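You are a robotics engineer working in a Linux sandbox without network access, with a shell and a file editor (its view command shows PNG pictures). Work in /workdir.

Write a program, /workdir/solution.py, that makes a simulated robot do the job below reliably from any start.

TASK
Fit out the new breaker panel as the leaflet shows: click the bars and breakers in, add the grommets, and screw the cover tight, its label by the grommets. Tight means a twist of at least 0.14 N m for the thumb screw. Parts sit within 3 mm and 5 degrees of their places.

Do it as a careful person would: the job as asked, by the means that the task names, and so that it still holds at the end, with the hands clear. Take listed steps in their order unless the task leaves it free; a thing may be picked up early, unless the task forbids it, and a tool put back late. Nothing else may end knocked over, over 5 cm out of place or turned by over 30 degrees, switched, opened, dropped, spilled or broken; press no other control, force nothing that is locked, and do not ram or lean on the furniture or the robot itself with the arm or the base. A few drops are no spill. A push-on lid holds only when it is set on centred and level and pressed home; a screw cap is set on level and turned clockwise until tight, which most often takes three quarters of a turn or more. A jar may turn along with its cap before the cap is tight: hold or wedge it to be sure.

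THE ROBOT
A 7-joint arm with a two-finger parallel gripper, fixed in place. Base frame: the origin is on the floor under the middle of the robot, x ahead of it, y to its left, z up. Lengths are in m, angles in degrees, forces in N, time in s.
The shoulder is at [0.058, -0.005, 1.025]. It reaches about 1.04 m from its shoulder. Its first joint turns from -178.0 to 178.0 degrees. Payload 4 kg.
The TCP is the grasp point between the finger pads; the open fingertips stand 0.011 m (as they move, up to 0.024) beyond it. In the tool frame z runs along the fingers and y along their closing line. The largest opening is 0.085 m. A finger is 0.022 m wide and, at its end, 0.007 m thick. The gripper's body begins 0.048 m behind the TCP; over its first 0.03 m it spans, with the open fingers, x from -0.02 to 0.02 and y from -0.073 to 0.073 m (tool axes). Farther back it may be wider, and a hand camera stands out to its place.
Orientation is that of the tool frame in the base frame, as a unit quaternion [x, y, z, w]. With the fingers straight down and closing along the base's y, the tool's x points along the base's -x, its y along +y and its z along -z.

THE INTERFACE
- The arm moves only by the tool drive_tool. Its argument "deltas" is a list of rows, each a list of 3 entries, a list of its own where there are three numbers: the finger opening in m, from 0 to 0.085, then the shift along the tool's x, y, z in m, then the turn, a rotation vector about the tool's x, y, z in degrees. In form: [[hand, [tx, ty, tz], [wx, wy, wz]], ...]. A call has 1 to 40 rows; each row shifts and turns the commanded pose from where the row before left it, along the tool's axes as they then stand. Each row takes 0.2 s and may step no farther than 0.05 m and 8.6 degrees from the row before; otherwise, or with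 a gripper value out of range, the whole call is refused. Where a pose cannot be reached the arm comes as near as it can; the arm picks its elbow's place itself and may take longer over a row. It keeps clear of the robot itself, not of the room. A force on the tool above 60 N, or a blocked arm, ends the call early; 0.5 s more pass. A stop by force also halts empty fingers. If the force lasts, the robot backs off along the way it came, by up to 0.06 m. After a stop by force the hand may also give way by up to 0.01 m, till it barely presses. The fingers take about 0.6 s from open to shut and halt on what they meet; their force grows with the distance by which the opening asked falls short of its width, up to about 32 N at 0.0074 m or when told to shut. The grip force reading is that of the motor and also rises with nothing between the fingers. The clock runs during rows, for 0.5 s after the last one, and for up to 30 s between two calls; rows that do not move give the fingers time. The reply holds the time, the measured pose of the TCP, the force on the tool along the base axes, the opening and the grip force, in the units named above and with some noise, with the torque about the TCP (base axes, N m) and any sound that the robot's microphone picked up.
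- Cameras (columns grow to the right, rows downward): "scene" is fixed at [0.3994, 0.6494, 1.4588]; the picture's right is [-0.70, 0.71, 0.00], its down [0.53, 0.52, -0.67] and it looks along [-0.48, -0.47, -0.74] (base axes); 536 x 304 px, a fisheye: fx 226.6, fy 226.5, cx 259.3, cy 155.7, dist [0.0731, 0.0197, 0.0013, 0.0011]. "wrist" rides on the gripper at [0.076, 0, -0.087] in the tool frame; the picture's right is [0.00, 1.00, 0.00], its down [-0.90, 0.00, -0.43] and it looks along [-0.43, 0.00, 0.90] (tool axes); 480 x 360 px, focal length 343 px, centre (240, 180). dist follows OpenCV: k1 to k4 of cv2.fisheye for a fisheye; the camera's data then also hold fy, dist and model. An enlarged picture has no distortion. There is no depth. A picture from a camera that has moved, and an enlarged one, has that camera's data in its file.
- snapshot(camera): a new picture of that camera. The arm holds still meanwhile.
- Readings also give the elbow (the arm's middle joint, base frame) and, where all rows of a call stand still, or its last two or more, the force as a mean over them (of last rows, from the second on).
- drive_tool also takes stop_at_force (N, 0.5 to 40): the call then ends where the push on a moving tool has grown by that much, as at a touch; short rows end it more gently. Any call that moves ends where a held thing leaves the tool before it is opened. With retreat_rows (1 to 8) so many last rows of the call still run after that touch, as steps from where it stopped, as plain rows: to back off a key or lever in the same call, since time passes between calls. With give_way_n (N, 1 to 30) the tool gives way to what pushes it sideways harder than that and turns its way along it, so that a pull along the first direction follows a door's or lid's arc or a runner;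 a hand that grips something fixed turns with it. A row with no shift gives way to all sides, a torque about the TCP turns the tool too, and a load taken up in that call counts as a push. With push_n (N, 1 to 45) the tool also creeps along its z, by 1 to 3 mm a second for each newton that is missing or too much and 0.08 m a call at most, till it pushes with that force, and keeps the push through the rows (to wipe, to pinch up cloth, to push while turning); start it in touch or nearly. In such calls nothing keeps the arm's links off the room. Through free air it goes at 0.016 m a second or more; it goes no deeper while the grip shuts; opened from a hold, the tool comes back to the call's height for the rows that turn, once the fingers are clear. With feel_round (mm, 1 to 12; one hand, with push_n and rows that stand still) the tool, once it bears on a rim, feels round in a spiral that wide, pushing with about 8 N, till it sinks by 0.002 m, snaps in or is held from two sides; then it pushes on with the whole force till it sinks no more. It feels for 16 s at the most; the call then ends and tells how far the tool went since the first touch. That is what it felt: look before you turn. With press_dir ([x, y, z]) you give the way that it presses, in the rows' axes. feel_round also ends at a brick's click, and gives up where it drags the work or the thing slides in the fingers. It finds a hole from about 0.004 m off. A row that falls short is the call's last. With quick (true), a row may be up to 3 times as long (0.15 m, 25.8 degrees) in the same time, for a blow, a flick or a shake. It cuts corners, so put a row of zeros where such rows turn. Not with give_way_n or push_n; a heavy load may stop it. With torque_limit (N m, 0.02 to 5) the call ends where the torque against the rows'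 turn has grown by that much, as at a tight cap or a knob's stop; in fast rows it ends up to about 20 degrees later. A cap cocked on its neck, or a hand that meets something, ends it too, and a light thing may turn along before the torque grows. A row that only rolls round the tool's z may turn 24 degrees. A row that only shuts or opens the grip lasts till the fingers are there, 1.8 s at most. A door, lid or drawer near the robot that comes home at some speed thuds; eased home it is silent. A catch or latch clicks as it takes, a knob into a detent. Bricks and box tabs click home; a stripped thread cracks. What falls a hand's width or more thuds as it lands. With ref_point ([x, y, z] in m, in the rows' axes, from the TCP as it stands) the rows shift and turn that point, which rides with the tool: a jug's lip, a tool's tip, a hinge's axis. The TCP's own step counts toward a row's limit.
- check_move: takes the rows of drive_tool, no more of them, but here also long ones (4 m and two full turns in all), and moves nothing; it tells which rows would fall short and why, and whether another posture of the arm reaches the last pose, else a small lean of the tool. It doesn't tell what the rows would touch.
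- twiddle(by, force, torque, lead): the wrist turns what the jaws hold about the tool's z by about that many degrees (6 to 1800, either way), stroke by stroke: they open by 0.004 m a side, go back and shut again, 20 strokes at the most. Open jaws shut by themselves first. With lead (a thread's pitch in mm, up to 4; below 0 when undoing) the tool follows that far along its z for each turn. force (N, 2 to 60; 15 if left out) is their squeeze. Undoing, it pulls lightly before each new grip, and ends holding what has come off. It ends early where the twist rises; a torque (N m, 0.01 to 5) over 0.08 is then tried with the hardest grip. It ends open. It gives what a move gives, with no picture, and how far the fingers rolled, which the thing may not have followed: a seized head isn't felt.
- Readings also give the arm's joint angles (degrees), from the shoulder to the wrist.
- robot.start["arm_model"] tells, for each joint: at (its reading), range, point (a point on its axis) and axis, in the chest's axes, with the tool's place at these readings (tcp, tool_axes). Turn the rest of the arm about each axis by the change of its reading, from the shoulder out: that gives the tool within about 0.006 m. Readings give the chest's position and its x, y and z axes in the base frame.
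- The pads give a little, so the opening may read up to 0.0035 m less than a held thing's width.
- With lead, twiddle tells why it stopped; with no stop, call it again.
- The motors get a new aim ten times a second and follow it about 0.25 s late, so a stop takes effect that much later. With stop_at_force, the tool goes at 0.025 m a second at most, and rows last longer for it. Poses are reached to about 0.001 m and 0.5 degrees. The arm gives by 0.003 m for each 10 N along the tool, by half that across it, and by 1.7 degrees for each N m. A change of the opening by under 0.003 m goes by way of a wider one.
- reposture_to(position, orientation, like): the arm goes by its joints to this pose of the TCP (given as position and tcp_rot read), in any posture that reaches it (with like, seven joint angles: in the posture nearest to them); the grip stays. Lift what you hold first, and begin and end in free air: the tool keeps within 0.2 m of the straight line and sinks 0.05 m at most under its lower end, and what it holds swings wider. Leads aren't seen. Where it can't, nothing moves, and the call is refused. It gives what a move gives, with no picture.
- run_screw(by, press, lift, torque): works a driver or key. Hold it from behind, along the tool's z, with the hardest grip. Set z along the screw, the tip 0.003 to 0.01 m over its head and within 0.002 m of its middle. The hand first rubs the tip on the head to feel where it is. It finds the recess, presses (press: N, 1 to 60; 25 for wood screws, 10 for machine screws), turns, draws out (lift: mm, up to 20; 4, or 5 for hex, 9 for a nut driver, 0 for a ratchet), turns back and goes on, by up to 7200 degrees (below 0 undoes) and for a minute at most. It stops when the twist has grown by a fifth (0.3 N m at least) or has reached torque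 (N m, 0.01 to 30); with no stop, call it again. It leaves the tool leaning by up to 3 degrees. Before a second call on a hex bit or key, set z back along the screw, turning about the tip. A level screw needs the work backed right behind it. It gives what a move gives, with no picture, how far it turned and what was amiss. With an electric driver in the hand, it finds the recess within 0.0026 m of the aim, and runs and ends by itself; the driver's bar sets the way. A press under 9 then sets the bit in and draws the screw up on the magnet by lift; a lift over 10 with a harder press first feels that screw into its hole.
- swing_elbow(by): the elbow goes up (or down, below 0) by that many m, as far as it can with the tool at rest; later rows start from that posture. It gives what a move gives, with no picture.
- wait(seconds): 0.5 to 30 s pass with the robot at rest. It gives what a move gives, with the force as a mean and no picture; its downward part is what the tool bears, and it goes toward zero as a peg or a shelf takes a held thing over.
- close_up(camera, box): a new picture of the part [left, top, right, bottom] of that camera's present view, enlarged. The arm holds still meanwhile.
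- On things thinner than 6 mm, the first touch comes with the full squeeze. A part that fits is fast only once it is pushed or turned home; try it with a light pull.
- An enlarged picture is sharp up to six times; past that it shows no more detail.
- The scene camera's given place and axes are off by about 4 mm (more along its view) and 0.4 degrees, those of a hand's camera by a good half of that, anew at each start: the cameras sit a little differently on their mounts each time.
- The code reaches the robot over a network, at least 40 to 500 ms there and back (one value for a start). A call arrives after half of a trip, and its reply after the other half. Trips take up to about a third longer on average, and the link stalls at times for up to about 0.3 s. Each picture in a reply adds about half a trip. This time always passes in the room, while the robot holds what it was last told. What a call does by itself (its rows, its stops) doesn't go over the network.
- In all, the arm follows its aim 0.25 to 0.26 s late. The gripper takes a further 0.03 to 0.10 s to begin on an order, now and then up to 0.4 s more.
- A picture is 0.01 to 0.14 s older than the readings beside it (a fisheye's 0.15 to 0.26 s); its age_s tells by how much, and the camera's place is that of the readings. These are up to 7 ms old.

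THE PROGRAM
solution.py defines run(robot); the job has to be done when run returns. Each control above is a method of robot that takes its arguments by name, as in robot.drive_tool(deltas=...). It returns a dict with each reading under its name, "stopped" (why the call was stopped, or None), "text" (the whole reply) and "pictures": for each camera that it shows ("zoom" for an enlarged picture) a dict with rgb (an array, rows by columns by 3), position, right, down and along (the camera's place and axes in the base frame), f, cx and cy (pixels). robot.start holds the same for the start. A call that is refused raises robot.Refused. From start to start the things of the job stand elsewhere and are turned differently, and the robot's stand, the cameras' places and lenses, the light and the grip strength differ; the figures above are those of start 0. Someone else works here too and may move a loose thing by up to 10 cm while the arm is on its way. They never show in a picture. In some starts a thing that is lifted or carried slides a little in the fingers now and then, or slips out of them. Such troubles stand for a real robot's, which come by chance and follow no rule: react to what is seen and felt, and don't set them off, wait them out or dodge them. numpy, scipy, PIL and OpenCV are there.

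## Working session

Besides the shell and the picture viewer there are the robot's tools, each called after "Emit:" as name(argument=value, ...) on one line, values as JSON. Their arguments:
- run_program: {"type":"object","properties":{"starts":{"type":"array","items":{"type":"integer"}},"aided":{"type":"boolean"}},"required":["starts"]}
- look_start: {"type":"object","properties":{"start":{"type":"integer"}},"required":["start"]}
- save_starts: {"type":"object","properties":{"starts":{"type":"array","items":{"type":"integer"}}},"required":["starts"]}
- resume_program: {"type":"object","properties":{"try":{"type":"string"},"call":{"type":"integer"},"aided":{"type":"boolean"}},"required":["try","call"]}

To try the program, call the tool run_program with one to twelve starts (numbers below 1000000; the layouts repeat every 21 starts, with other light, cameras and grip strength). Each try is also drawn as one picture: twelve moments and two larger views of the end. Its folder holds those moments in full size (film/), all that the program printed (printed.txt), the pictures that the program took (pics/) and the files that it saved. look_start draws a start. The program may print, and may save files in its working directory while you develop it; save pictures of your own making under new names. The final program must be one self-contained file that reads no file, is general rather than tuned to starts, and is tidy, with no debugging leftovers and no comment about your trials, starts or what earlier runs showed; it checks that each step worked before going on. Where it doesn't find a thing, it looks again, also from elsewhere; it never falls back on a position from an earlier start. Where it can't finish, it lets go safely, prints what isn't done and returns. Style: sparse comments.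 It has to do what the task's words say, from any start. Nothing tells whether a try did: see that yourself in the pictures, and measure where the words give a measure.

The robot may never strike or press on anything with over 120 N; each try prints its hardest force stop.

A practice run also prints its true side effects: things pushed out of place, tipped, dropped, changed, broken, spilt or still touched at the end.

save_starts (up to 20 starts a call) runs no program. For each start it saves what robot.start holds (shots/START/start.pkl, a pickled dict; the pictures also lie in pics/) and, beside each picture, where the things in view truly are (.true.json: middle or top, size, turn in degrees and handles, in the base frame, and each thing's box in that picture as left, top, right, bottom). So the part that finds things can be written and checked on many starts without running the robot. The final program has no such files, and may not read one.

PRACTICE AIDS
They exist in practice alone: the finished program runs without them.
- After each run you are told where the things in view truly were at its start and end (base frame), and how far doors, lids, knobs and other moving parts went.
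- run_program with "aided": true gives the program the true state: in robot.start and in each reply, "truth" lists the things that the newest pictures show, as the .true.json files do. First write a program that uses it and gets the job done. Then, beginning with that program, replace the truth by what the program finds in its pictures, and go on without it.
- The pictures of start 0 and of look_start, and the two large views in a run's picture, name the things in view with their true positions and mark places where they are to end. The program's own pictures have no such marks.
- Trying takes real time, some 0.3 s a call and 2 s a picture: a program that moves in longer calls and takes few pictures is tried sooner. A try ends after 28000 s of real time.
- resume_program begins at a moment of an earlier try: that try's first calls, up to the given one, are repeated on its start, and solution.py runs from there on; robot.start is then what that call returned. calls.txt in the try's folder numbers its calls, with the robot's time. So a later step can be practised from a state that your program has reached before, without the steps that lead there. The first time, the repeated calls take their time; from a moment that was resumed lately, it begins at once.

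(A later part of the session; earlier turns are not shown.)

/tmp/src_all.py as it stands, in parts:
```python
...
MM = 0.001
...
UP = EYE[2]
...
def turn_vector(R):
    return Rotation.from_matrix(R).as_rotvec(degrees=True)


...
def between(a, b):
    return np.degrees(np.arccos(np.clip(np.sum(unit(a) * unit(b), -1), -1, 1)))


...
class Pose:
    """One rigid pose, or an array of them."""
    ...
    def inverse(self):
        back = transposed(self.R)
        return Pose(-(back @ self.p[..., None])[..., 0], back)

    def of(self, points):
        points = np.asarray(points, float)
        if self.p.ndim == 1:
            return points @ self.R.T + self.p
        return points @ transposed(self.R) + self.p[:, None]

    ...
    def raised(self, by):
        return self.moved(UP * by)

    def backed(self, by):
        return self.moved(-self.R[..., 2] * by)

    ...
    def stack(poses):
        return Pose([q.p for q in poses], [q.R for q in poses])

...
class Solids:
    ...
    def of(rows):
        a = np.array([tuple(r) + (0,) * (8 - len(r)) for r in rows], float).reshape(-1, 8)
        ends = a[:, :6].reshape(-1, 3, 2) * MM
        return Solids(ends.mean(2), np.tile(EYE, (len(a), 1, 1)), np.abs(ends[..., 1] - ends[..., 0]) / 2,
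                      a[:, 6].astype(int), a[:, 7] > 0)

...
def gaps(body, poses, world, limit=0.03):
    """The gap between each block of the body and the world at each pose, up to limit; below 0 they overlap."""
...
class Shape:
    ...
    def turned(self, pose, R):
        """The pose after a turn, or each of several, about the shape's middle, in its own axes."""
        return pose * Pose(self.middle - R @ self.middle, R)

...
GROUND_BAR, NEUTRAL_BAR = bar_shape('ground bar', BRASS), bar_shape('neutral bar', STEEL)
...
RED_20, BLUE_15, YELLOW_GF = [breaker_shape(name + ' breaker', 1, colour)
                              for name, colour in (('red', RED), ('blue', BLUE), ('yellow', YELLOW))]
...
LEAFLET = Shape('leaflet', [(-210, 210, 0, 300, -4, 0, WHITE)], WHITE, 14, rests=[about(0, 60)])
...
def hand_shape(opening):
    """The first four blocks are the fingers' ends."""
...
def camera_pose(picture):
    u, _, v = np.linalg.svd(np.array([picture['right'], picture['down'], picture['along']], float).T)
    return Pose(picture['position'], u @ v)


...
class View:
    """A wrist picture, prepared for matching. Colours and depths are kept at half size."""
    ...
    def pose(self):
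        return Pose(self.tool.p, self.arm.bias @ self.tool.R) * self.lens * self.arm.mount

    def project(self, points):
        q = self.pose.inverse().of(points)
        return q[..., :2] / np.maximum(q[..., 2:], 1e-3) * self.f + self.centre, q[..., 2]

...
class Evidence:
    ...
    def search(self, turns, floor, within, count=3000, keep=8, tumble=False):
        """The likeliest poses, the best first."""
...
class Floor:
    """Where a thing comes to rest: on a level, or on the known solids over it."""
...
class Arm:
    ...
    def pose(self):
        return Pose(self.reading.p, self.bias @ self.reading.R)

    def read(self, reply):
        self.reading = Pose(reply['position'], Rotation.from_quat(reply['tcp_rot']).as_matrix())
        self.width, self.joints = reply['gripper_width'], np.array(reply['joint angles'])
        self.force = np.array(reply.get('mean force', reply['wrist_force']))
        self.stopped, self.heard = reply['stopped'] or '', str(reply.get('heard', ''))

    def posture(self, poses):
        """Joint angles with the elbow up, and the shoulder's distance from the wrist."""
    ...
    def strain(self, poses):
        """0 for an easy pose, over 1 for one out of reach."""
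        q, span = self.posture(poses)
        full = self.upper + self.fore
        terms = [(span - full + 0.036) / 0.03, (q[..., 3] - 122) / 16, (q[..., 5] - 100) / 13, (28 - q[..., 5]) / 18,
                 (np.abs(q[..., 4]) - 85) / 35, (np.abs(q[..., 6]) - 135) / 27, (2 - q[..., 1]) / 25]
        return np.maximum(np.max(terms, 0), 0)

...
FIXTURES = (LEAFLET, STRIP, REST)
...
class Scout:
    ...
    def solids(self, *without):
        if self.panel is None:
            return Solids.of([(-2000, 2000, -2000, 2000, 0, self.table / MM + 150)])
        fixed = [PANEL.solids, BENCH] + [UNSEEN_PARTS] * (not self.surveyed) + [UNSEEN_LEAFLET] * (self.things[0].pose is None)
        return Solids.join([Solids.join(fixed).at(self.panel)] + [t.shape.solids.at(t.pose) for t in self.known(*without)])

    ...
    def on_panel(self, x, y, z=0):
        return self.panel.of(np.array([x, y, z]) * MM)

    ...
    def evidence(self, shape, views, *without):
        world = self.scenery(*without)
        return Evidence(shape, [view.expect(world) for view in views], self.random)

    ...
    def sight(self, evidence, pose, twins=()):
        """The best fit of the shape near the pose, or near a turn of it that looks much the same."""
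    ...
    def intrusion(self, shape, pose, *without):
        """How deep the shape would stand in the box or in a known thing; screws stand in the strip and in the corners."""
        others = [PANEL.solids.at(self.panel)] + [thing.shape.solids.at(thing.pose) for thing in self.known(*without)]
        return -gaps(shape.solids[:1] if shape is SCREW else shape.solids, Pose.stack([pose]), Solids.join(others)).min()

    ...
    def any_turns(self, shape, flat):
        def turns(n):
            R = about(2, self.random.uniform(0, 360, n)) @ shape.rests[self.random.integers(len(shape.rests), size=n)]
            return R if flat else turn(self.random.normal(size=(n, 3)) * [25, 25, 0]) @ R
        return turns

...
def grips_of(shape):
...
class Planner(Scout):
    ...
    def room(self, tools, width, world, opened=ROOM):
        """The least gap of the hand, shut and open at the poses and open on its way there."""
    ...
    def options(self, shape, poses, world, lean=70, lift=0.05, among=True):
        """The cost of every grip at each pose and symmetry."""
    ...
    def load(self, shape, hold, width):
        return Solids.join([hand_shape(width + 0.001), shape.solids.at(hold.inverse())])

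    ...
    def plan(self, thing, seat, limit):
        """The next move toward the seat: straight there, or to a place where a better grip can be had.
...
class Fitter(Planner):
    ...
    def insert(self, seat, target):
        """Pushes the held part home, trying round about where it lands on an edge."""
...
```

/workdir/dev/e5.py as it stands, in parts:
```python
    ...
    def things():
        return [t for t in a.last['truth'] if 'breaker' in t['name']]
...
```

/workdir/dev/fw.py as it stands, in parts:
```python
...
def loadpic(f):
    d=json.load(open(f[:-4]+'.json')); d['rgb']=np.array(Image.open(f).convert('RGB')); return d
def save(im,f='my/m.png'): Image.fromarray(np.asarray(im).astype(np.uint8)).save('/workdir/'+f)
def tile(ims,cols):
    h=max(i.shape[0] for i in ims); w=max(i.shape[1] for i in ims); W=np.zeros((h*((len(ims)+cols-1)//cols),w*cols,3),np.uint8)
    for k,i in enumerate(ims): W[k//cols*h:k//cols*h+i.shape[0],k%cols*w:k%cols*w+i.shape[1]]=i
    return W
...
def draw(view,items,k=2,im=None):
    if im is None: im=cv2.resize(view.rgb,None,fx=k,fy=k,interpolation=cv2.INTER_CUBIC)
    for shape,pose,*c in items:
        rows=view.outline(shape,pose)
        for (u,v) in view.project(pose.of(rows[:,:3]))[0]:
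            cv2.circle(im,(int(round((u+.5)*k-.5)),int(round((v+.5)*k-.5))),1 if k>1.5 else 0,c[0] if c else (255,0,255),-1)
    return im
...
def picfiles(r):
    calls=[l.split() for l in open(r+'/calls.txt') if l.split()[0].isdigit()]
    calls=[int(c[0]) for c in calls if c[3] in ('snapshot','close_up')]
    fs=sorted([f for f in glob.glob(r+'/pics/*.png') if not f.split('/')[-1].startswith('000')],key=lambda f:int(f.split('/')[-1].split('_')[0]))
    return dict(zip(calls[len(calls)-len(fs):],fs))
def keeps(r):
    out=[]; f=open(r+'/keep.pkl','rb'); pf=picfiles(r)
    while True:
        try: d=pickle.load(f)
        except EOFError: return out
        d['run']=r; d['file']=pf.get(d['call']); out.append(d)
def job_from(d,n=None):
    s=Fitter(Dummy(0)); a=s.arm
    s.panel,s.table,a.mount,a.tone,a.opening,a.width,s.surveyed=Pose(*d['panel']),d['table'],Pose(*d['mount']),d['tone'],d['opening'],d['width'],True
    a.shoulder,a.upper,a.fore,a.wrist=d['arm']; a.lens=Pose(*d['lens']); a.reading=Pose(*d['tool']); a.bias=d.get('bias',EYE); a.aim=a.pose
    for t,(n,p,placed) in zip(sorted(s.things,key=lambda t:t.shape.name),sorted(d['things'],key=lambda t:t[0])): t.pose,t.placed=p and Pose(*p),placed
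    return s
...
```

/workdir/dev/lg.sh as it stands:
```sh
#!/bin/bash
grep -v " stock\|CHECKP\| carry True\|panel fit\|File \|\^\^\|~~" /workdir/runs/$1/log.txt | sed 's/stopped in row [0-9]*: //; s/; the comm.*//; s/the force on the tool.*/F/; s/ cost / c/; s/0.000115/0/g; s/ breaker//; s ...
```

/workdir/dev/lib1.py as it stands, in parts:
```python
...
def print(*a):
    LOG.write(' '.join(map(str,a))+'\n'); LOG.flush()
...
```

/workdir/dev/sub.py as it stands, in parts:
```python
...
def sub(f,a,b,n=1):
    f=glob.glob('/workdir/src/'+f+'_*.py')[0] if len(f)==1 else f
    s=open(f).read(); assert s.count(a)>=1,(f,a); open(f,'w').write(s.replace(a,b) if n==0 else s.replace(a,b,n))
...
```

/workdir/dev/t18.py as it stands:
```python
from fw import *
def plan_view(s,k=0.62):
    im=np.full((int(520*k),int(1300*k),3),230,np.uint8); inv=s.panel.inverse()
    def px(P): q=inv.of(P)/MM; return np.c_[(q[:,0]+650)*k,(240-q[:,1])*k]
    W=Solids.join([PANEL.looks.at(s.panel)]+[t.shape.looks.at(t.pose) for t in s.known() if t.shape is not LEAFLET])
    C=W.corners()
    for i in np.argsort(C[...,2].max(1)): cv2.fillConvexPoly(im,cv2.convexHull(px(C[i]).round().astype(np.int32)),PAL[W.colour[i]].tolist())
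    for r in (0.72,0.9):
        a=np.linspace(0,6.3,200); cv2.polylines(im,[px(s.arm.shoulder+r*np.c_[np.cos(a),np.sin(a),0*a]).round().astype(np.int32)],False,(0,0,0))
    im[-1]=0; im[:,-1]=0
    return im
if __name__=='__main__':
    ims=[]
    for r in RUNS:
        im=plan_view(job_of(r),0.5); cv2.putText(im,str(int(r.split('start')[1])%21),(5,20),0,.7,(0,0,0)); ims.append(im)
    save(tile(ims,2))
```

View /workdir/my/m.png

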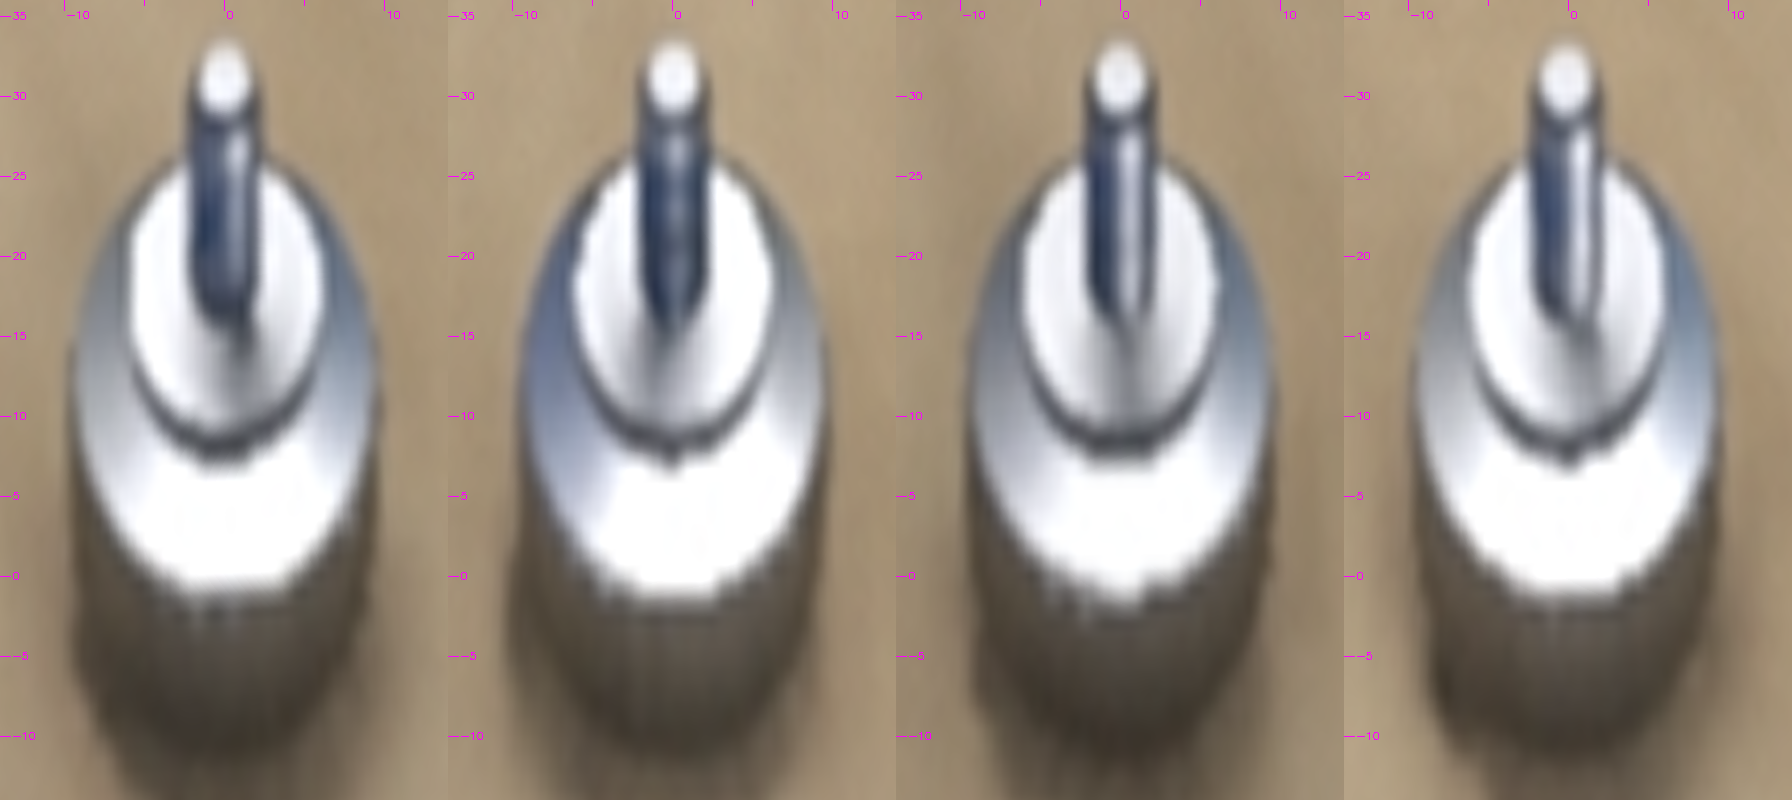

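```bash
cd /workdir; for s in 34 37; do dev/lg.sh 018_start$s | sed -n '/FILLED 19/,$p' | awk '/stroke /{ if ($4+0>1500) print; next} {print}' | cut -c1-140 | head -70; done
```

```text
504 951/118 FILLED 19
507 959/120  strokes 265 [0.0 0.0 39.3] [0 0 -1.0] 0
540 1052/120   stroke 1751 250 False False 18.8 [-0.5 -1.1 1.2] 
546 1066/120   stroke 2001 249 False False 18.8 [-4.3 -2.5 0.1] 
552 1079/120   stroke 2250 30 True False 18.8 [-0.1 -0.3 2.6] 
558 1091/122  strokes 265 [0.0 0.0 39.3] [0 0 -1.0] 0
567 1112/122 EXP F 31.9 tilt 0 [0.0 0.0 39.3] 0.12:T1 0.14:T1 0.16:T1 0.18:T2 0.20:T19 0.23:-20
573 1124/123  strokes 95 [6.8 0.0 42.7] [-0.5 0 -0.866] 0.0733
645 1287/123   stroke 1519 95 False False 18.6 [-1.2 1.6 3.0] 
651 1300/123   stroke 1614 94 False False 19 [-3.2 0.9 0.2] 
656 1311/123   stroke 1709 95 False False 18.8 [-2.4 3.0 3.7] 
662 1323/123   stroke 1804 94 False False 18.8 [-2.2 4.1 0.6] 
667 1335/123   stroke 1899 95 False False 18.4 [-8.2 0.9 0.0] 
674 1348/123   stroke 1994 95 False False 18.9 [-4.1 0.6 4.8] 
680 1361/123   stroke 2089 95 False False 18.7 [-1.1 3.0 0.0] 
685 1371/123   stroke 2184 34 True False 19 [-3.5 1.1 2.8] 
688 1376/124  strokes 95 [6.8 0.0 42.7] [-0.5 0 -0.866] 0.0733
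692 1385/124 EXP F 31.7 tilt 30 [6.8 0.0 42.7] 0.12:-20
695 1390/125  strokes 290 [0.0 0.0 39.3] [0 0 -1.0] 0
727 1482/126   stroke 1501 250 False False 19 [5.1 2.8 1.1] 
733 1498/126   stroke 1751 249 False False 18.8 [4.6 0.6 0.6] 
740 1516/126   stroke 2001 250 False False 19.1 [-4.9 -0.5 2.4] 
745 1528/126   stroke 2251 37 True False 18.5 [1.1 0.4 -3.3] 
751 1541/127  strokes 290 [0.0 0.0 39.3] [0 0 -1.0] 0
760 1560/127 EXP F 32 tilt 0 [0.0 0.0 39.3] 0.12:T1 0.14:T5 0.16:T3 0.18:T2 0.20:T3 0.23:-20
765 1570/129  strokes 260 [0.0 0.0 39.3] [0 0 -1.0] 0
802 1682/129   stroke 1750 250 False False 18.9 [0.9 2.1 3.2] 
807 1697/129   stroke 2001 249 False False 18.6 [-0.5 -0.4 1.3] 
812 1709/129   stroke 2251 33 True False 18.6 [1.3 -2.6 -2.3] 
818 1722/131  strokes 260 [0.0 0.0 39.3] [0 0 -1.0] 0
827 1742/131 EXP F 31.6 tilt 0 [0.0 0.0 39.3] 0.12:T1 0.14:T5 0.16:T3 0.18:T2 0.20:T18 0.23:-19
834 1753/132  measure cover 0.947 0.424 0.797 [0.184 0.130 0.305] [0.191 0.016 0.021]
834 1753/132  holes [0.214 0.077 0.074 0.154 0.184 0.537 0.214 0.185 -0.010 0.153 0.076 0.620]
574 1017/142 FILLED 19
576 1024/144  strokes 260 [0.0 0.0 39.3] [0 0 -1.0] 0
619 1126/145   stroke 1751 249 False False 18.8 [2.6 3.4 2.6] 
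626 1141/145   stroke 2001 249 False False 18.9 [-1.1 0.5 -4.5] 
631 1152/145   stroke 2251 32 True False 18.9 [0.3 0.2 -3.3] 
637 1166/147  strokes 260 [0.0 0.0 39.3] [0 0 -1.0] 0
645 1183/147 EXP F 26.7 tilt 0 [0.0 0.0 39.3] 0.12:T1 0.14:T1 0.16:T2 0.18:-20
651 1195/148  strokes 125 [-0.3 0.0 41.6] [0.259 0 -0.966] 0.00697
715 1347/148   stroke 1501 124 False False 18.7 [0.8 2.9 3.1] 
720 1358/148   stroke 1626 125 False False 18.9 [-1.4 3.1 0.1] 
725 1370/148   stroke 1751 125 False False 18.8 [-1.1 3.5 1.9] 
730 1382/148   stroke 1876 125 False False 18.8 [1.3 2.7 -6.0] 
736 1397/148   stroke 2002 125 False False 18.8 [-2.2 1.9 3.9] 
743 1412/148   stroke 2127 125 False False 19 [-0.9 0.6 1.4] 
749 1424/148   stroke 2252 31 True False 18.7 [-1.4 1.8 0.7] 
752 1429/149  strokes 125 [-0.3 0.0 41.6] [0.259 0 -0.966] 0.00697
761 1444/149 EXP F 26.5 tilt 15 [-0.3 0.0 41.6] 0.12:T5 0.14:T15 0.16:-20
764 1449/151  strokes 290 [0.0 0.0 39.3] [0 0 -1.0] 0
798 1537/151   stroke 1501 250 False False 18.9 [0.8 2.8 0.3] 
803 1550/151   stroke 1751 250 False False 18.9 [3.4 3.0 0.6] 
809 1565/151   stroke 2002 250 False False 18.8 [1.5 -1.4 0.5] 
814 1578/151   stroke 2252 44 True False 18.9 [-0.1 -0.7 -0.2] 
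820 1590/153  strokes 290 [0.0 0.0 39.3] [0 0 -1.0] 0
830 1612/153 EXP F 27.1 tilt 0 [0.0 0.0 39.3] 0.12:T17 0.14:T1 0.16:T19 0.18:-19
836 1624/155  strokes 260 [0.0 0.0 39.3] [0 0 -1.0] 0
869 1712/155   stroke 1501 250 False False 18.7 [-2.3 3.2 2.4] 
874 1725/155   stroke 1751 249 False False 18.9 [2.5 3.3 0.2] 
880 1740/155   stroke 2001 249 False False 18.8 [-0.4 -1.1 2.7] 
886 1753/155   stroke 2251 37 True False 18.9 [-0.4 0.1 0] 
892 1765/157  strokes 260 [0.0 0.0 39.3] [0 0 -1.0] 0
897 1779/157 EXP F 27.6 tilt 0 [0.0 0.0 39.3] 0.12:-20
904 1789/158  measure cover 0.953 0.533 0.784 [-0.155 -0.838 0.263] [0.033 -0.119 -0.116]
904 1789/158  holes [-0.3 -0.5 -0.1 0.0 -1.1 0.6 -0.3 -1.1 0.5 0.0 -0.5 0.0]
```

```bash
cd /workdir; grep -H "DROP" runs/01[3-8]*/log.txt | sed 's/runs.//; s/.log.txt//' | cut -c1-110; grep -c "stroke.*True [0-9]" runs/018*/log.txt; grep "in hand" runs/018*/log.txt | awk '{n=NF; for(i=1;i<=NF;i++) if ($i ~ /^\[/) {k=i; break}; if ($(k-1)>$(k-2)+0.12 && $(k-1)>0.5) print}' | sed 's/runs.//; s/.log.txt//' | cut -c1-130
```

```text
013_start0:39 103/43  DROP neutral bar [-210.1 -146.5 114.8] 0
014_start0:76 157/44  DROP main breaker [-243.8 -169.6 124.8] 0.0327
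014_start0:192 355/73  DROP yellow breaker [-99.4 -49.1 136.8] 0.0327
017_start15:102 208/44  DROP double breaker [-462.3 -76.6 112.4] 0.033 
017_start15:229 435/72  DROP red breaker [-501.2 25.5 54.2] 0.0332 
017_start15:247 466/79  DROP red breaker [-387.7 19.6 124.1] 0.0332 
017_start18:146 276/55  DROP blue breaker [-178.1 -57.4 136.0] 0.0333 
017_start6:185 405/63  DROP yellow breaker [-177.2 65.4 137.9] 0.0331 
018_start21:399 784/74  DROP cover [264.4 -37.7 176.7] 0.034 
018_start29:196 336/63  DROP red breaker [-43.3 -10.3 152.8] 0.0334 thud
018_start33:403 820/89  DROP cover [195.5 -21.3 145.0] 0.059 
018_start43:35 100/35  DROP neutral bar [-61.5 -164.3 88.3] 0 
018_start43:237 503/64  DROP blue breaker [-205.1 -55.3 118.4] 0.0336 
018_start49:433 726/84  DROP cover [-262.9 33.4 146.6] 0 thud
018_start56:110 239/48  DROP double breaker [-138.5 -63.3 140.7] 0.0334 
018_start61:122 226/43  DROP red breaker [-95.2 18.1 153.2] 0.0336 thud
018_start61:297 526/72  DROP yellow breaker [-363.1 72.4 78.9] 0.0331 
018_start61:365 653/91  DROP blue breaker [69.3 4.9 146.2] 0.0335 
runs/018_start21/log.txt:0
runs/018_start29/log.txt:0
runs/018_start33/log.txt:0
runs/018_start34/log.txt:0
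runs/018_start37/log.txt:0
runs/018_start38/log.txt:0
runs/018_start41/log.txt:8
runs/018_start43/log.txt:0
runs/018_start49/log.txt:3
runs/018_start51/log.txt:0
runs/018_start56/log.txt:0
runs/018_start61/log.txt:0
018_start29:123 223/54  in hand double breaker 0.571 0.817 [-0.7 -0.0 -5.8] [-0.000 -0.222 0.001]
018_start29:163 281/60  in hand blue breaker 0.51 0.842 [-0.1 -0.0 -6.4] [-0.002 -0.374 0.001]
018_start33:329 676/81  in hand grommet 0.755 0.921 [0.7 -0.2 -5.9] [0.000 0.106 -0.000]
018_start33:423 862/97  in hand cover 0.491 0.631 [0.0 -0.6 -9.8] [0.2 -1.3 0.0]
018_start33:433 875/97  in hand cover 0.692 0.833 [0.0 -0.3 -5.1] [0.0 1.6 0.0]
018_start33:459 909/98  in hand cover 0.352 0.667 [-0.0 1.1 -4.4] [-0.3 2.1 -0.0]
018_start33:491 952/98  in hand cover 0.141 0.646 [-0.005 0.852 0.564] [-0.042 0.853 -0.000]
018_start34:398 768/106  in hand cover 0.754 0.933 [0.648 -0.303 -0.674] [0.519 0.359 0.111]
018_start38:486 805/117  in hand grommet 0.459 0.732 [-0.1 0.1 -2.9] [-0.000 0.153 0.000]
018_start41:367 643/71  in hand cover 0.363 0.893 [-0.6 0.1 -1.1] [0.862 0.285 -0.003]
018_start43:56 146/43  in hand neutral bar 0.808 0.931 [0.761 -0.007 0.624] [0.001 -0.746 0.002]
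018_start43:595 1225/162  in hand cover 0.782 0.948 [-0.423 0.055 -0.753] [0.303 0.078 -0.015]
018_start49:266 459/65  in hand blue breaker 0.467 0.704 [0.7 0.0 -3.3] [0.000 -0.412 -0.000]
```

```bash
cd /workdir; cat dev/t20.py; cat > dev/t42.py <<'E'
exec(open('/workdir/dev/fw.py').read())
r='/workdir/runs/018_start51'
ks=keeps(r); d=[k for k in ks if k['kind']=='found'][0]
s=job_from(d); t=[t for t in s.things if t.shape is NEUTRAL_BAR][0]; seat=s.seats[0]
world=s.solids(t); goal=s.panel*Pose(seat.spot); g=grips_of(t.shape)
here=s.options(t.shape,Pose.stack([t.pose]),world)[0]
there=s.options(t.shape,Pose.stack([goal]),world,47,0.045,g.lever<0.027)
print(here.min(),there.min(),np.isfinite(there).sum())
there2=s.options(t.shape,Pose.stack([goal]),world,60,0.045)
c=there2[0].min(0); 
for i in np.argsort(c)[:15]: print(c[i],g.lever[i]/MM,g.poses.p[i]/MM,g.poses.R[i][:,2],g.cost[i])
print(s.arm.shoulder, goal.p, np.linalg.norm((goal.p-s.arm.shoulder)[:2]))
print([ (t.shape.name, (s.panel.inverse().of(t.pose.p)/MM).round(), round((s.panel.inverse()*t.pose).yaw)) for t in s.things if t.shape in FIXTURES and t.pose is not None])
print(s.plan(t,seat,4))
E
cd dev; OMP_NUM_THREADS=1 python3 t42.py
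```

```text
from t18 import *
import os
def lay(n): return job_from(pickle.load(open(f'/workdir/my/lay_{n}.pkl','rb')))
LAYS=list(range(21))
def plan_all(s,which,limit=4):
    for k,seat in enumerate(leaflet_seats()):
        t=time.time(); goal=s.panel*Pose(seat.spot)
        ths=sorted([t for t in s.things if t.shape is seat.shape and not t.placed and t.pose],key=lambda t:np.linalg.norm(t.middle-goal.p))
        if not ths: continue
        th=ths[0]
        for _ in range(5*(k in which)):
            try: th,m=s.next_move(ths,seat)
            except Failure as e: print('NONE',e); break
            th.pose=m.target; ths.sort(key=lambda t:t is not th)
            if m.final: break
            if m.push is not None: pass
            elif m.slop>ROOM: th.pose=m.target.raised(-0.01)
            else: th.pose=th.shape.levelled(m.target.raised(-0.008*(th.shape is COVER)),s.table)
        th.pose,th.placed=goal,True
        if time.time()-t>8: print('   %.1fs'%(time.time()-t))
if __name__=='__main__':
    for n in eval(sys.argv[1]):
        print('LAYOUT',n); plan_all(lay(n),eval(sys.argv[2]))
0.09111094672097703 inf 0
inf 54.0 [54.   0.  18.8] [ 0.  0. -1.] 1.3500000000000028
inf 54.0 [54.   0.  20.8] [ 0.  0. -1.] 1.3500000000000028
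inf 54.0 [54.   0.  22.8] [ 0.  0. -1.] 1.3500000000000028
inf 54.0 [54.   0.  24.8] [ 0.  0. -1.] 1.3500000000000028
inf 54.0 [54.   0.  26.8] [ 0.  0. -1.] 1.3500000000000025
inf 54.0 [54.   0.  28.8] [ 0.  0. -1.] 1.3750000000000022
inf 54.0 [54.   0.  30.8] [ 0.  0. -1.] 1.5750000000000028
inf 54.0 [54.   0.  32.8] [ 0.  0. -1.] 1.9750000000000028
inf 36.0 [36.   0.  18.8] [ 0.  0. -1.] 0.900000000000002
inf 36.0 [36.   0.  20.8] [ 0.  0. -1.] 0.900000000000002
inf 36.0 [36.   0.  22.8] [ 0.  0. -1.] 0.900000000000002
inf 36.0 [36.   0.  24.8] [ 0.  0. -1.] 0.9000000000000021
inf 36.0 [36.   0.  26.8] [ 0.  0. -1.] 0.9000000000000021
inf 36.0 [36.   0.  28.8] [ 0.  0. -1.] 0.9250000000000022
inf 36.0 [36.   0.  30.8] [ 0.  0. -1.] 1.1250000000000022
[ 0.06 -0.    1.02] [0.78 0.29 0.77] 0.7765461858249031
[('leaflet', array([-11., 175.,   6.]), 2), ('screw strip', array([  95., -205.,   -0.]), 0), ('cover rest', array([314.,  68.,  -0.]), 0), ('cover rest', array([ 285., -188.,   -0.]), -180)]
None
```

```bash
cd /workdir; cat >> dev/t42.py <<'E'
for n in (9,8,13,17,0):
    s2=job_from(pickle.load(open(f'/workdir/my/lay_{n}.pkl','rb')))
    print(n,[ (t.shape.name, (s2.panel.inverse().of(t.pose.p)/MM).round(), turn_vector((s2.panel.inverse()*t.pose).R).round()) for t in s2.things if t.shape is LEAFLET and t.pose is not None], s2.arm.shoulder, s2.arm.upper,s2.arm.fore,s2.arm.wrist,s2.panel.p)
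    there=s2.options(t.shape,Pose.stack([s2.panel*Pose(seat.spot)]),s2.solids(),47,0.045,g.lever<0.027); print(there.min(),np.isfinite(there).sum())
print(turn_vector((s.panel.inverse()*s.things[0].pose).R), s.arm.upper,s.arm.fore,s.arm.wrist,s.panel.p)
for x in s.things: print(x.shape.name,(s.panel.inverse().of(x.middle)/MM).round() if x.pose else None)
E
cd dev; OMP_NUM_THREADS=1 python3 t42.py | tail -38
```

```text
[ 0.06 -0.    1.02] [0.78 0.29 0.77] 0.7765461858249031
[('leaflet', array([-11., 175.,   6.]), 2), ('screw strip', array([  95., -205.,   -0.]), 0), ('cover rest', array([314.,  68.,  -0.]), 0), ('cover rest', array([ 285., -188.,   -0.]), -180)]
None
9 [('leaflet', array([-11., 175.,   6.]), array([60.,  1.,  1.]))] [ 0.06 -0.    1.02] 0.42071189667039355 0.31443345877943707 0.30770027445903225 [0.74 0.24 0.74]
inf 0
8 [('leaflet', array([ 29., 133.,   6.]), array([60., -1., -1.]))] [0.06 0.   1.02] 0.42080030893524784 0.31441922651135695 0.30760016149866576 [0.66 0.24 0.74]
0.4581868006813004 132
13 [('leaflet', array([ 12., 172.,   6.]), array([60., -1., -2.]))] [ 0.06 -0.    1.02] 0.42081039673468135 0.3144267641279922 0.3077003228929539 [0.7  0.2  0.74]
0.6004680621586347 76
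17 [('leaflet', array([ 22., 147.,   6.]), array([60.,  1.,  1.]))] [0.06 0.   1.02] 0.4207785640928016 0.31446858348649076 0.30730006466213344 [0.7  0.21 0.74]
0.5828902681999637 76
0 [('leaflet', array([-33., 177.,   6.]), array([60., -0., -0.]))] [ 0.06 -0.    1.02] 0.4208091729038235 0.3144609514709259 0.30740008080154074 [0.77 0.06 0.74]
1.4877621044377842 48
[60.18  0.88  1.4 ] 0.42077078082965796 0.31442175497252095 0.30750001615508854 [0.74 0.24 0.74]
leaflet [-13. 252. 135.]
cover [289. -33.  31.]
screw strip [  95. -205.    8.]
double breaker [-372. -171.   35.]
red breaker [-320.   91.   35.]
red breaker [-374.  -55.   35.]
red breaker [-506.   34.   35.]
blue breaker [-231.  -58.   35.]
blue breaker [-338.   30.   35.]
blue breaker [-188. -135.   35.]
yellow breaker [-236.   46.   35.]
yellow breaker [-479. -161.   35.]
main breaker [-280. -175.   35.]
ground bar [ -82. -118.    7.]
neutral bar [ -97. -193.    7.]
grommet [  56. -141.   12.]
grommet [ 104. -148.   12.]
grommet [ 161. -153.   12.]
thumb screw [  -5. -191.   14.]
thumb screw [ 165. -205.   15.]
thumb screw [  89. -236.   13.]
thumb screw [ 147. -242.   13.]
cover rest [314.  68.   9.]
cover rest [ 285. -188.    9.]
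```

```bash
cd /workdir; ls runs | grep "01[5-7]" | tr '\n' ' '; grep -H "move neutral" runs/01[5-8]*/log.txt | sed 's/runs.//; s/.log.txt//' | awk '{ if ($NF+0>10) print}' | cut -c1-150; grep -A12 "move neutral" runs/017_start30/log.txt | cut -c1-150 | head -30; diff <(grep -A12 "^def hand_shape" my/src_017/b_shapes.py) <(grep -A12 "^def hand_shape" src/b_shapes.py);  diff <(grep -A12 "^def hand_shape" my/src_016/b_shapes.py) <(grep -A12 "^def hand_shape" src/b_shapes.py)
```

```text
015_start1 016_start0 016_start1 016_start10 016_start5 017_start12 017_start13 017_start15 017_start16 017_start17 017_start18 017_start20 017_start22 017_start6 017_start8 017_start13:27 60/35 move neutral bar final cost 1.96 w 0.012 hold [-6.4 0.0 31.0] [0.259 -0.000 -0.966] lean 15 15
017_start15:28 55/34 move neutral bar final cost 2.26 w 0.012 hold [6.4 0.0 31.0] [-0.259 0.000 -0.966] lean 15 15
017_start17:91 187/71 move neutral bar final cost 2.47 w 0.012 hold [-6.4 0.0 31.0] [0.259 -0.000 -0.966] lean 15 15
017_start6:28 64/36 move neutral bar final cost 2.13 w 0.012 hold [-6.4 0.0 31.0] [0.259 -0.000 -0.966] lean 15 15
018_start21:28 58/31 move neutral bar final cost 2.75 w 0.012 hold [-6.4 0.0 31.0] [0.259 -0.000 -0.966] lean 15 15
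018_start29:56 116/45 move neutral bar final cost 1.49 w 0.012 hold [-6.4 0.0 31.0] [0.259 0.000 -0.966] lean 15 15
018_start34:28 55/33 move neutral bar final cost 1.47 w 0.012 hold [-6.4 0.0 31.0] [0.259 -0.000 -0.966] lean 15 15
018_start38:107 216/72 move neutral bar final cost 1.99 w 0.012 hold [6.4 -0.0 31.0] [-0.259 0.000 -0.966] lean 15 15
018_start43:45 120/43 move neutral bar [-507.0 125.0 69.6] cost 10.4 w 0.012 hold [-3.9 0.0 -15.8] [0.500 -0.000 0.866] lean 30 60
018_start43:61 155/44 move neutral bar final cost 4.34 w 0.012 hold [-4.9 0.0 31.5] [0.500 -0.000 -0.866] lean 60 30
018_start56:28 56/32 move neutral bar final cost 2.54 w 0.012 hold [-6.4 0.0 31.0] [0.259 0.000 -0.966] lean 15 15
018_start61:28 50/31 move neutral bar final cost 1.43 w 0.012 hold [-6.4 0.0 31.0] [0.259 0.000 -0.966] lean 15 15
4,5c4,5
<     rows = mirrored(-11, 11, y, y + 7.5, z - 6, z, BLACK, x=(1,)) + mirrored(-11, 11, y, y + 13, z - 37, z - 6, BLACK, x=(1,))
<     rows += mirrored(-15, 15, y + 2, y + 31, z - 58, z - 37, BLACK, x=(1,))
---
>     rows = mirrored(-11, 11, y, y + 7.5, z - 6, z, BLACK, x=(1,)) + mirrored(-11, 11, y, y + 13, z - 42, z - 6, BLACK, x=(1,))
>     rows += mirrored(-15, 15, y + 2, y + 31, z - 58, z - 42, BLACK, x=(1,))
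4,5c4,5
<     rows = mirrored(-11, 11, y, y + 7.5, z - 6, z, BLACK, x=(1,)) + mirrored(-11, 11, y, y + 13, z - 37, z - 6, BLACK, x=(1,))
<     rows += mirrored(-15, 15, y + 2, y + 31, z - 58, z - 37, BLACK, x=(1,))
---
>     rows = mirrored(-11, 11, y, y + 7.5, z - 6, z, BLACK, x=(1,)) + mirrored(-11, 11, y, y + 13, z - 42, z - 6, BLACK, x=(1,))
>     rows += mirrored(-15, 15, y + 2, y + 31, z - 58, z - 42, BLACK, x=(1,))grep: runs/017_start30/log.txt: No such file or directory
```

```bash
cd /workdir; cat > dev/t43.py <<'E'
exec(open('/workdir/dev/fw.py').read())
s=job_from(pickle.load(open(f'/workdir/my/lay_9.pkl','rb'))); seat=s.seats[0]; sh=seat.shape; g=grips_of(sh)
world=s.solids(); goal=s.panel*Pose(seat.spot)
k=np.nonzero((g.poses.R[:,2,2]<-0.45)&(np.abs(g.poses.R[:,1,1])>0.9))[0]
rows=[]
for i,R in enumerate(sh.same):
    tools=sh.turned(goal,R)*g.poses[k]; st=s.arm.strain(tools); st2=s.arm.strain(tools.raised(0.045)); room=s.room(tools,0.012,world); q,span=s.arm.posture(tools)
    gp=gaps(hand_shape(0.018),tools,world,0.011)
    for j in range(len(k)): rows.append((max(st[j],st2[j]),room[j]/MM,g.lever[k[j]]/MM,round(between(tools.R[j][:,2],-UP)),(s.panel.inverse().of(tools[j].backed(-0.0243).p)/MM).round(),(tools.R[j][:,2]@s.panel.R).round(2),span[j],q[j].round(),gp[j].argmin()))
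seen=set()
for r in sorted(rows,key=lambda r:-r[1]):
    key=(r[3],round(r[4][0]/12),tuple(r[5]))
    if r[0]<1.3 and key not in seen: seen.add(key); print(*map(fmt,r))
E
cd dev; OMP_NUM_THREADS=1 python3 t43.py | head -40
```

```text
1.08 2.67 2.19 30 [-2.0 65.0 43.0] [0.500 -0.000 -0.870] 0.727 [34.0 79.0 0.0 17.0 30.0 79.0 -83.0] 3
1.14 2.34 7.24 30 [7.0 65.0 42.0] [0.500 -0.000 -0.870] 0.729 [33.0 80.0 0.0 15.0 30.0 80.0 -82.0] 3
1.24 2.27 21.1 30 [21.0 65.0 42.0] [0.500 -0.000 -0.870] 0.732 [32.0 82.0 0.0 10.0 30.0 81.0 -80.0] 3
1.02 2.13 11.1 30 [-11.0 65.0 42.0] [0.500 -0.000 -0.870] 0.726 [35.0 78.0 0.0 19.0 30.0 79.0 -85.0] 0
0.618 0.655 28.8 60 [29.0 65.0 45.0] [0.870 -0.000 -0.500] 0.718 [41.0 85.0 0.0 25.0 63.0 77.0 -106.0] 7
0.58 0.623 55 60 [-55.0 65.0 48.0] [0.870 -0.000 -0.500] 0.717 [48.0 85.0 0.0 26.0 61.0 82.0 -109.0] 7
0.556 0.172 30.2 60 [-30.0 65.0 47.0] [0.870 -0.000 -0.500] 0.716 [46.0 84.0 0.0 27.0 61.0 80.0 71.0] 10
0.701 -0.0784 58.2 60 [58.0 65.0 47.0] [0.870 -0.000 -0.500] 0.72 [39.0 86.0 0.0 23.0 63.0 75.0 -104.0] 7
0.599 -0.0784 11.8 60 [12.0 65.0 41.0] [0.870 -0.000 -0.500] 0.717 [43.0 85.0 0.0 26.0 62.0 78.0 73.0] 6
0.581 -0.0784 4.24 60 [-4.0 65.0 41.0] [0.870 -0.000 -0.500] 0.717 [44.0 85.0 0.0 26.0 62.0 79.0 72.0] 10
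0.953 -0.226 70.3 45 [70.0 65.0 45.0] [0.710 -0.000 -0.710] 0.727 [34.0 83.0 0.0 18.0 46.0 75.0 -89.0] 5
0.944 -0.248 25.3 30 [-25.0 65.0 43.0] [0.500 -0.000 -0.870] 0.723 [36.0 77.0 0.0 21.0 30.0 78.0 -86.0] 0
0.548 -0.262 17 45 [-17.0 65.0 45.0] [0.710 0.000 -0.710] 0.714 [41.0 79.0 0.0 28.0 47.0 75.0 81.0] 10
0.581 -0.377 53.2 60 [-53.0 65.0 47.0] [0.870 -0.000 -0.500] 0.717 [48.0 85.0 0.0 26.0 61.0 82.0 -109.0] 7
0.63 -0.41 10.9 45 [11.0 65.0 39.0] [0.710 -0.000 -0.710] 0.717 [38.0 80.0 0.0 26.0 47.0 74.0 -96.0] 5
0.852 -0.454 43.6 30 [-44.0 65.0 43.0] [0.500 -0.000 -0.870] 0.72 [37.0 76.0 0.0 23.0 30.0 78.0 -88.0] 0
0.8 -0.454 45.1 45 [45.0 65.0 45.0] [0.710 -0.000 -0.710] 0.722 [36.0 81.0 0.0 22.0 46.0 74.0 -93.0] 5
0.51 -0.552 34 45 [-34.0 65.0 45.0] [0.710 -0.000 -0.710] 0.713 [42.0 78.0 0.0 28.0 47.0 76.0 -100.0] 5
0.589 -0.567 0.211 45 [-0.0 65.0 39.0] [0.710 -0.000 -0.710] 0.716 [39.0 80.0 0.0 26.0 47.0 75.0 -97.0] 5
0.704 -0.762 27.9 45 [28.0 65.0 39.0] [0.710 -0.000 -0.710] 0.719 [37.0 81.0 0.0 24.0 47.0 74.0 -95.0] 5
0.479 -0.805 56.4 45 [-56.0 65.0 44.0] [0.710 -0.000 -0.710] 0.712 [44.0 78.0 0.0 29.0 46.0 77.0 -101.0] 5
0.625 -1.34 30.6 60 [31.0 65.0 44.0] [0.870 -0.000 -0.500] 0.718 [41.0 85.0 0.0 25.0 63.0 77.0 -106.0] 7
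0.723 -3 33.6 45 [34.0 65.0 34.0] [0.710 -0.000 -0.710] 0.72 [37.0 81.0 0.0 23.0 47.0 74.0 -95.0] 5
0.476 -3 52.1 45 [-52.0 65.0 40.0] [0.710 -0.000 -0.710] 0.713 [43.0 79.0 0.0 29.0 47.0 77.0 -101.0] 5
0.511 -3 28.4 45 [-28.0 65.0 39.0] [0.710 -0.000 -0.710] 0.714 [41.0 79.0 0.0 28.0 47.0 76.0 -100.0] 5
0.847 -3 56.4 45 [56.0 65.0 34.0] [0.710 -0.000 -0.710] 0.724 [35.0 83.0 0.0 20.0 46.0 74.0 -92.0] 5
0.452 -3 68.1 45 [-68.0 65.0 31.0] [0.710 -0.000 -0.710] 0.712 [45.0 79.0 0.0 29.0 47.0 77.0 -103.0] 7
0.997 -3 78.8 45 [79.0 65.0 37.0] [0.710 -0.000 -0.710] 0.728 [33.0 84.0 0.0 16.0 46.0 74.0 -89.0] 5
0.59 -3 41.1 60 [-41.0 65.0 40.0] [0.870 -0.000 -0.500] 0.717 [47.0 85.0 0.0 26.0 61.0 81.0 71.0] 6
0.843 -3 39.6 30 [-40.0 65.0 36.0] [0.500 0.000 -0.870] 0.721 [37.0 77.0 0.0 23.0 31.0 77.0 92.0] 4
0.747 -3 57.7 30 [-58.0 65.0 31.0] [0.500 0.000 -0.870] 0.718 [38.0 77.0 0.0 25.0 31.0 77.0 90.0] 4
0.643 -3 66 60 [-66.0 65.0 36.0] [0.870 -0.000 -0.500] 0.718 [49.0 86.0 0.0 25.0 61.0 83.0 70.0] 6
0.554 -13.9 14.6 60 [-15.0 65.0 47.0] [0.870 -0.000 -0.500] 0.716 [45.0 84.0 0.0 27.0 62.0 79.0 -108.0] 7
```

```bash
cd /workdir; python3 - <<'E'
import sys; sys.path.insert(0,'dev')
print(open('dev/sub.py').read())
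E
cat > dev/t44.py <<'E'
exec(open('/workdir/dev/fw.py').read())
r='/workdir/runs/018_start61'; d=keeps(r)[-1]; print(d['call'],d['kind'])
s=job_from(d); s.arm.width=0.085; pf=picfiles(r)
t=[t for t in s.things if t.shape is BLUE_15 and not t.placed][0]; t.pose=None
def view(c):
    pic=loadpic(pf[c]); s.arm.reading=camera_pose(pic)*s.arm.lens.inverse(); return View(pic,s.arm)
vs=[view(c) for c in sorted(pf) if 366<c<376]
t0=time.time(); spot=s.on_panel(69,5,30)
ev=s.evidence(BLUE_15,vs,t)
heaps=Floor(s.table,s.solids(t),spot)
poses=ev.search(s.any_turns(BLUE_15,False),heaps,lambda p:np.linalg.norm((p-spot)[:,:2],axis=1)<0.2,8000,10,tumble=True)
fs=sorted([s.sight(ev,p,BLUE_15.twins) for p in poses],key=lambda f:-f.merit)
for f in fs: print(s.panel.inverse().of(f.pose.of(BLUE_15.middle))/MM,f.pose.R[2],f.fit,f.colour,f.edge,f.merit,s.intrusion(BLUE_15,f.pose,t)/MM)
f=fs[0]; w=s.solids(t)
for i in range(len(w)):
    g=gaps(BLUE_15.solids,Pose.stack([f.pose]),w[i:i+1])[0]
    if g.min()<0.001: print(i,g/MM,s.panel.inverse().of(w.centre[i])/MM,w.half[i]/MM)
ims=[]
for v in vs:
    u=v.project(f.pose.of(BLUE_15.middle))[0]; im=draw(v,[(BLUE_15,f.pose)],3); x,y=(np.clip(u,75,[405,285])*3).astype(int); ims.append(im[y-225:y+225,x-225:x+225])
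save(tile(ims,4)); print(time.time()-t0)
E
cd dev; OMP_NUM_THREADS=1 python3 t44.py
```

```text
import glob
def sub(f,a,b,n=1):
    f=glob.glob('/workdir/src/'+f+'_*.py')[0] if len(f)==1 else f
    s=open(f).read(); assert s.count(a)>=1,(f,a); open(f,'w').write(s.replace(a,b) if n==0 else s.replace(a,b,n))
def cut(f,a,b,new=''):
    f=glob.glob('/workdir/src/'+f+'_*.py')[0] if len(f)==1 else f
    s=open(f).read(); i=s.index(a); j=s.index(b,i+1) if b else len(s); open(f,'w').write(s[:i]+new+s[j:])

360 inspect
[61.48 48.14 90.28] [0.87 0.4  0.27] 0.4391149665344623 0.12372233478291075 0.06934840290371624 0.13950493671969016 5.093461987601017
[57.94 46.68 96.37] [ 0.95 -0.03  0.3 ] 0.44200911104606383 0.02197822645922661 0.07867485295423125 0.10512999448506169 -2.0041262035817193
[57.49 47.97 97.61] [-0.9   0.04  0.43] 0.4327045834669321 0.043111248261939544 0.05873501564475859 0.09885481303385259 1.1508901048271243
[78.45 59.53 59.35] [-0.74 -0.3  -0.61] 0.3545296634978196 0.0945702039166276 0.08500682308900999 -0.0483076996792754 5.309049428106221
51 [-3.26 30.   30.  ] [47.5   0.   68.75] [ 9.   22.    5.25]
53 [-5.09 30.   30.  ] [28.5  -0.   38.75] [ 9.   38.   24.75]
62 [ 0.15 30.   30.  ] [ 9.5   0.   38.75] [ 9.   38.   24.75]
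4.325538158416748
```

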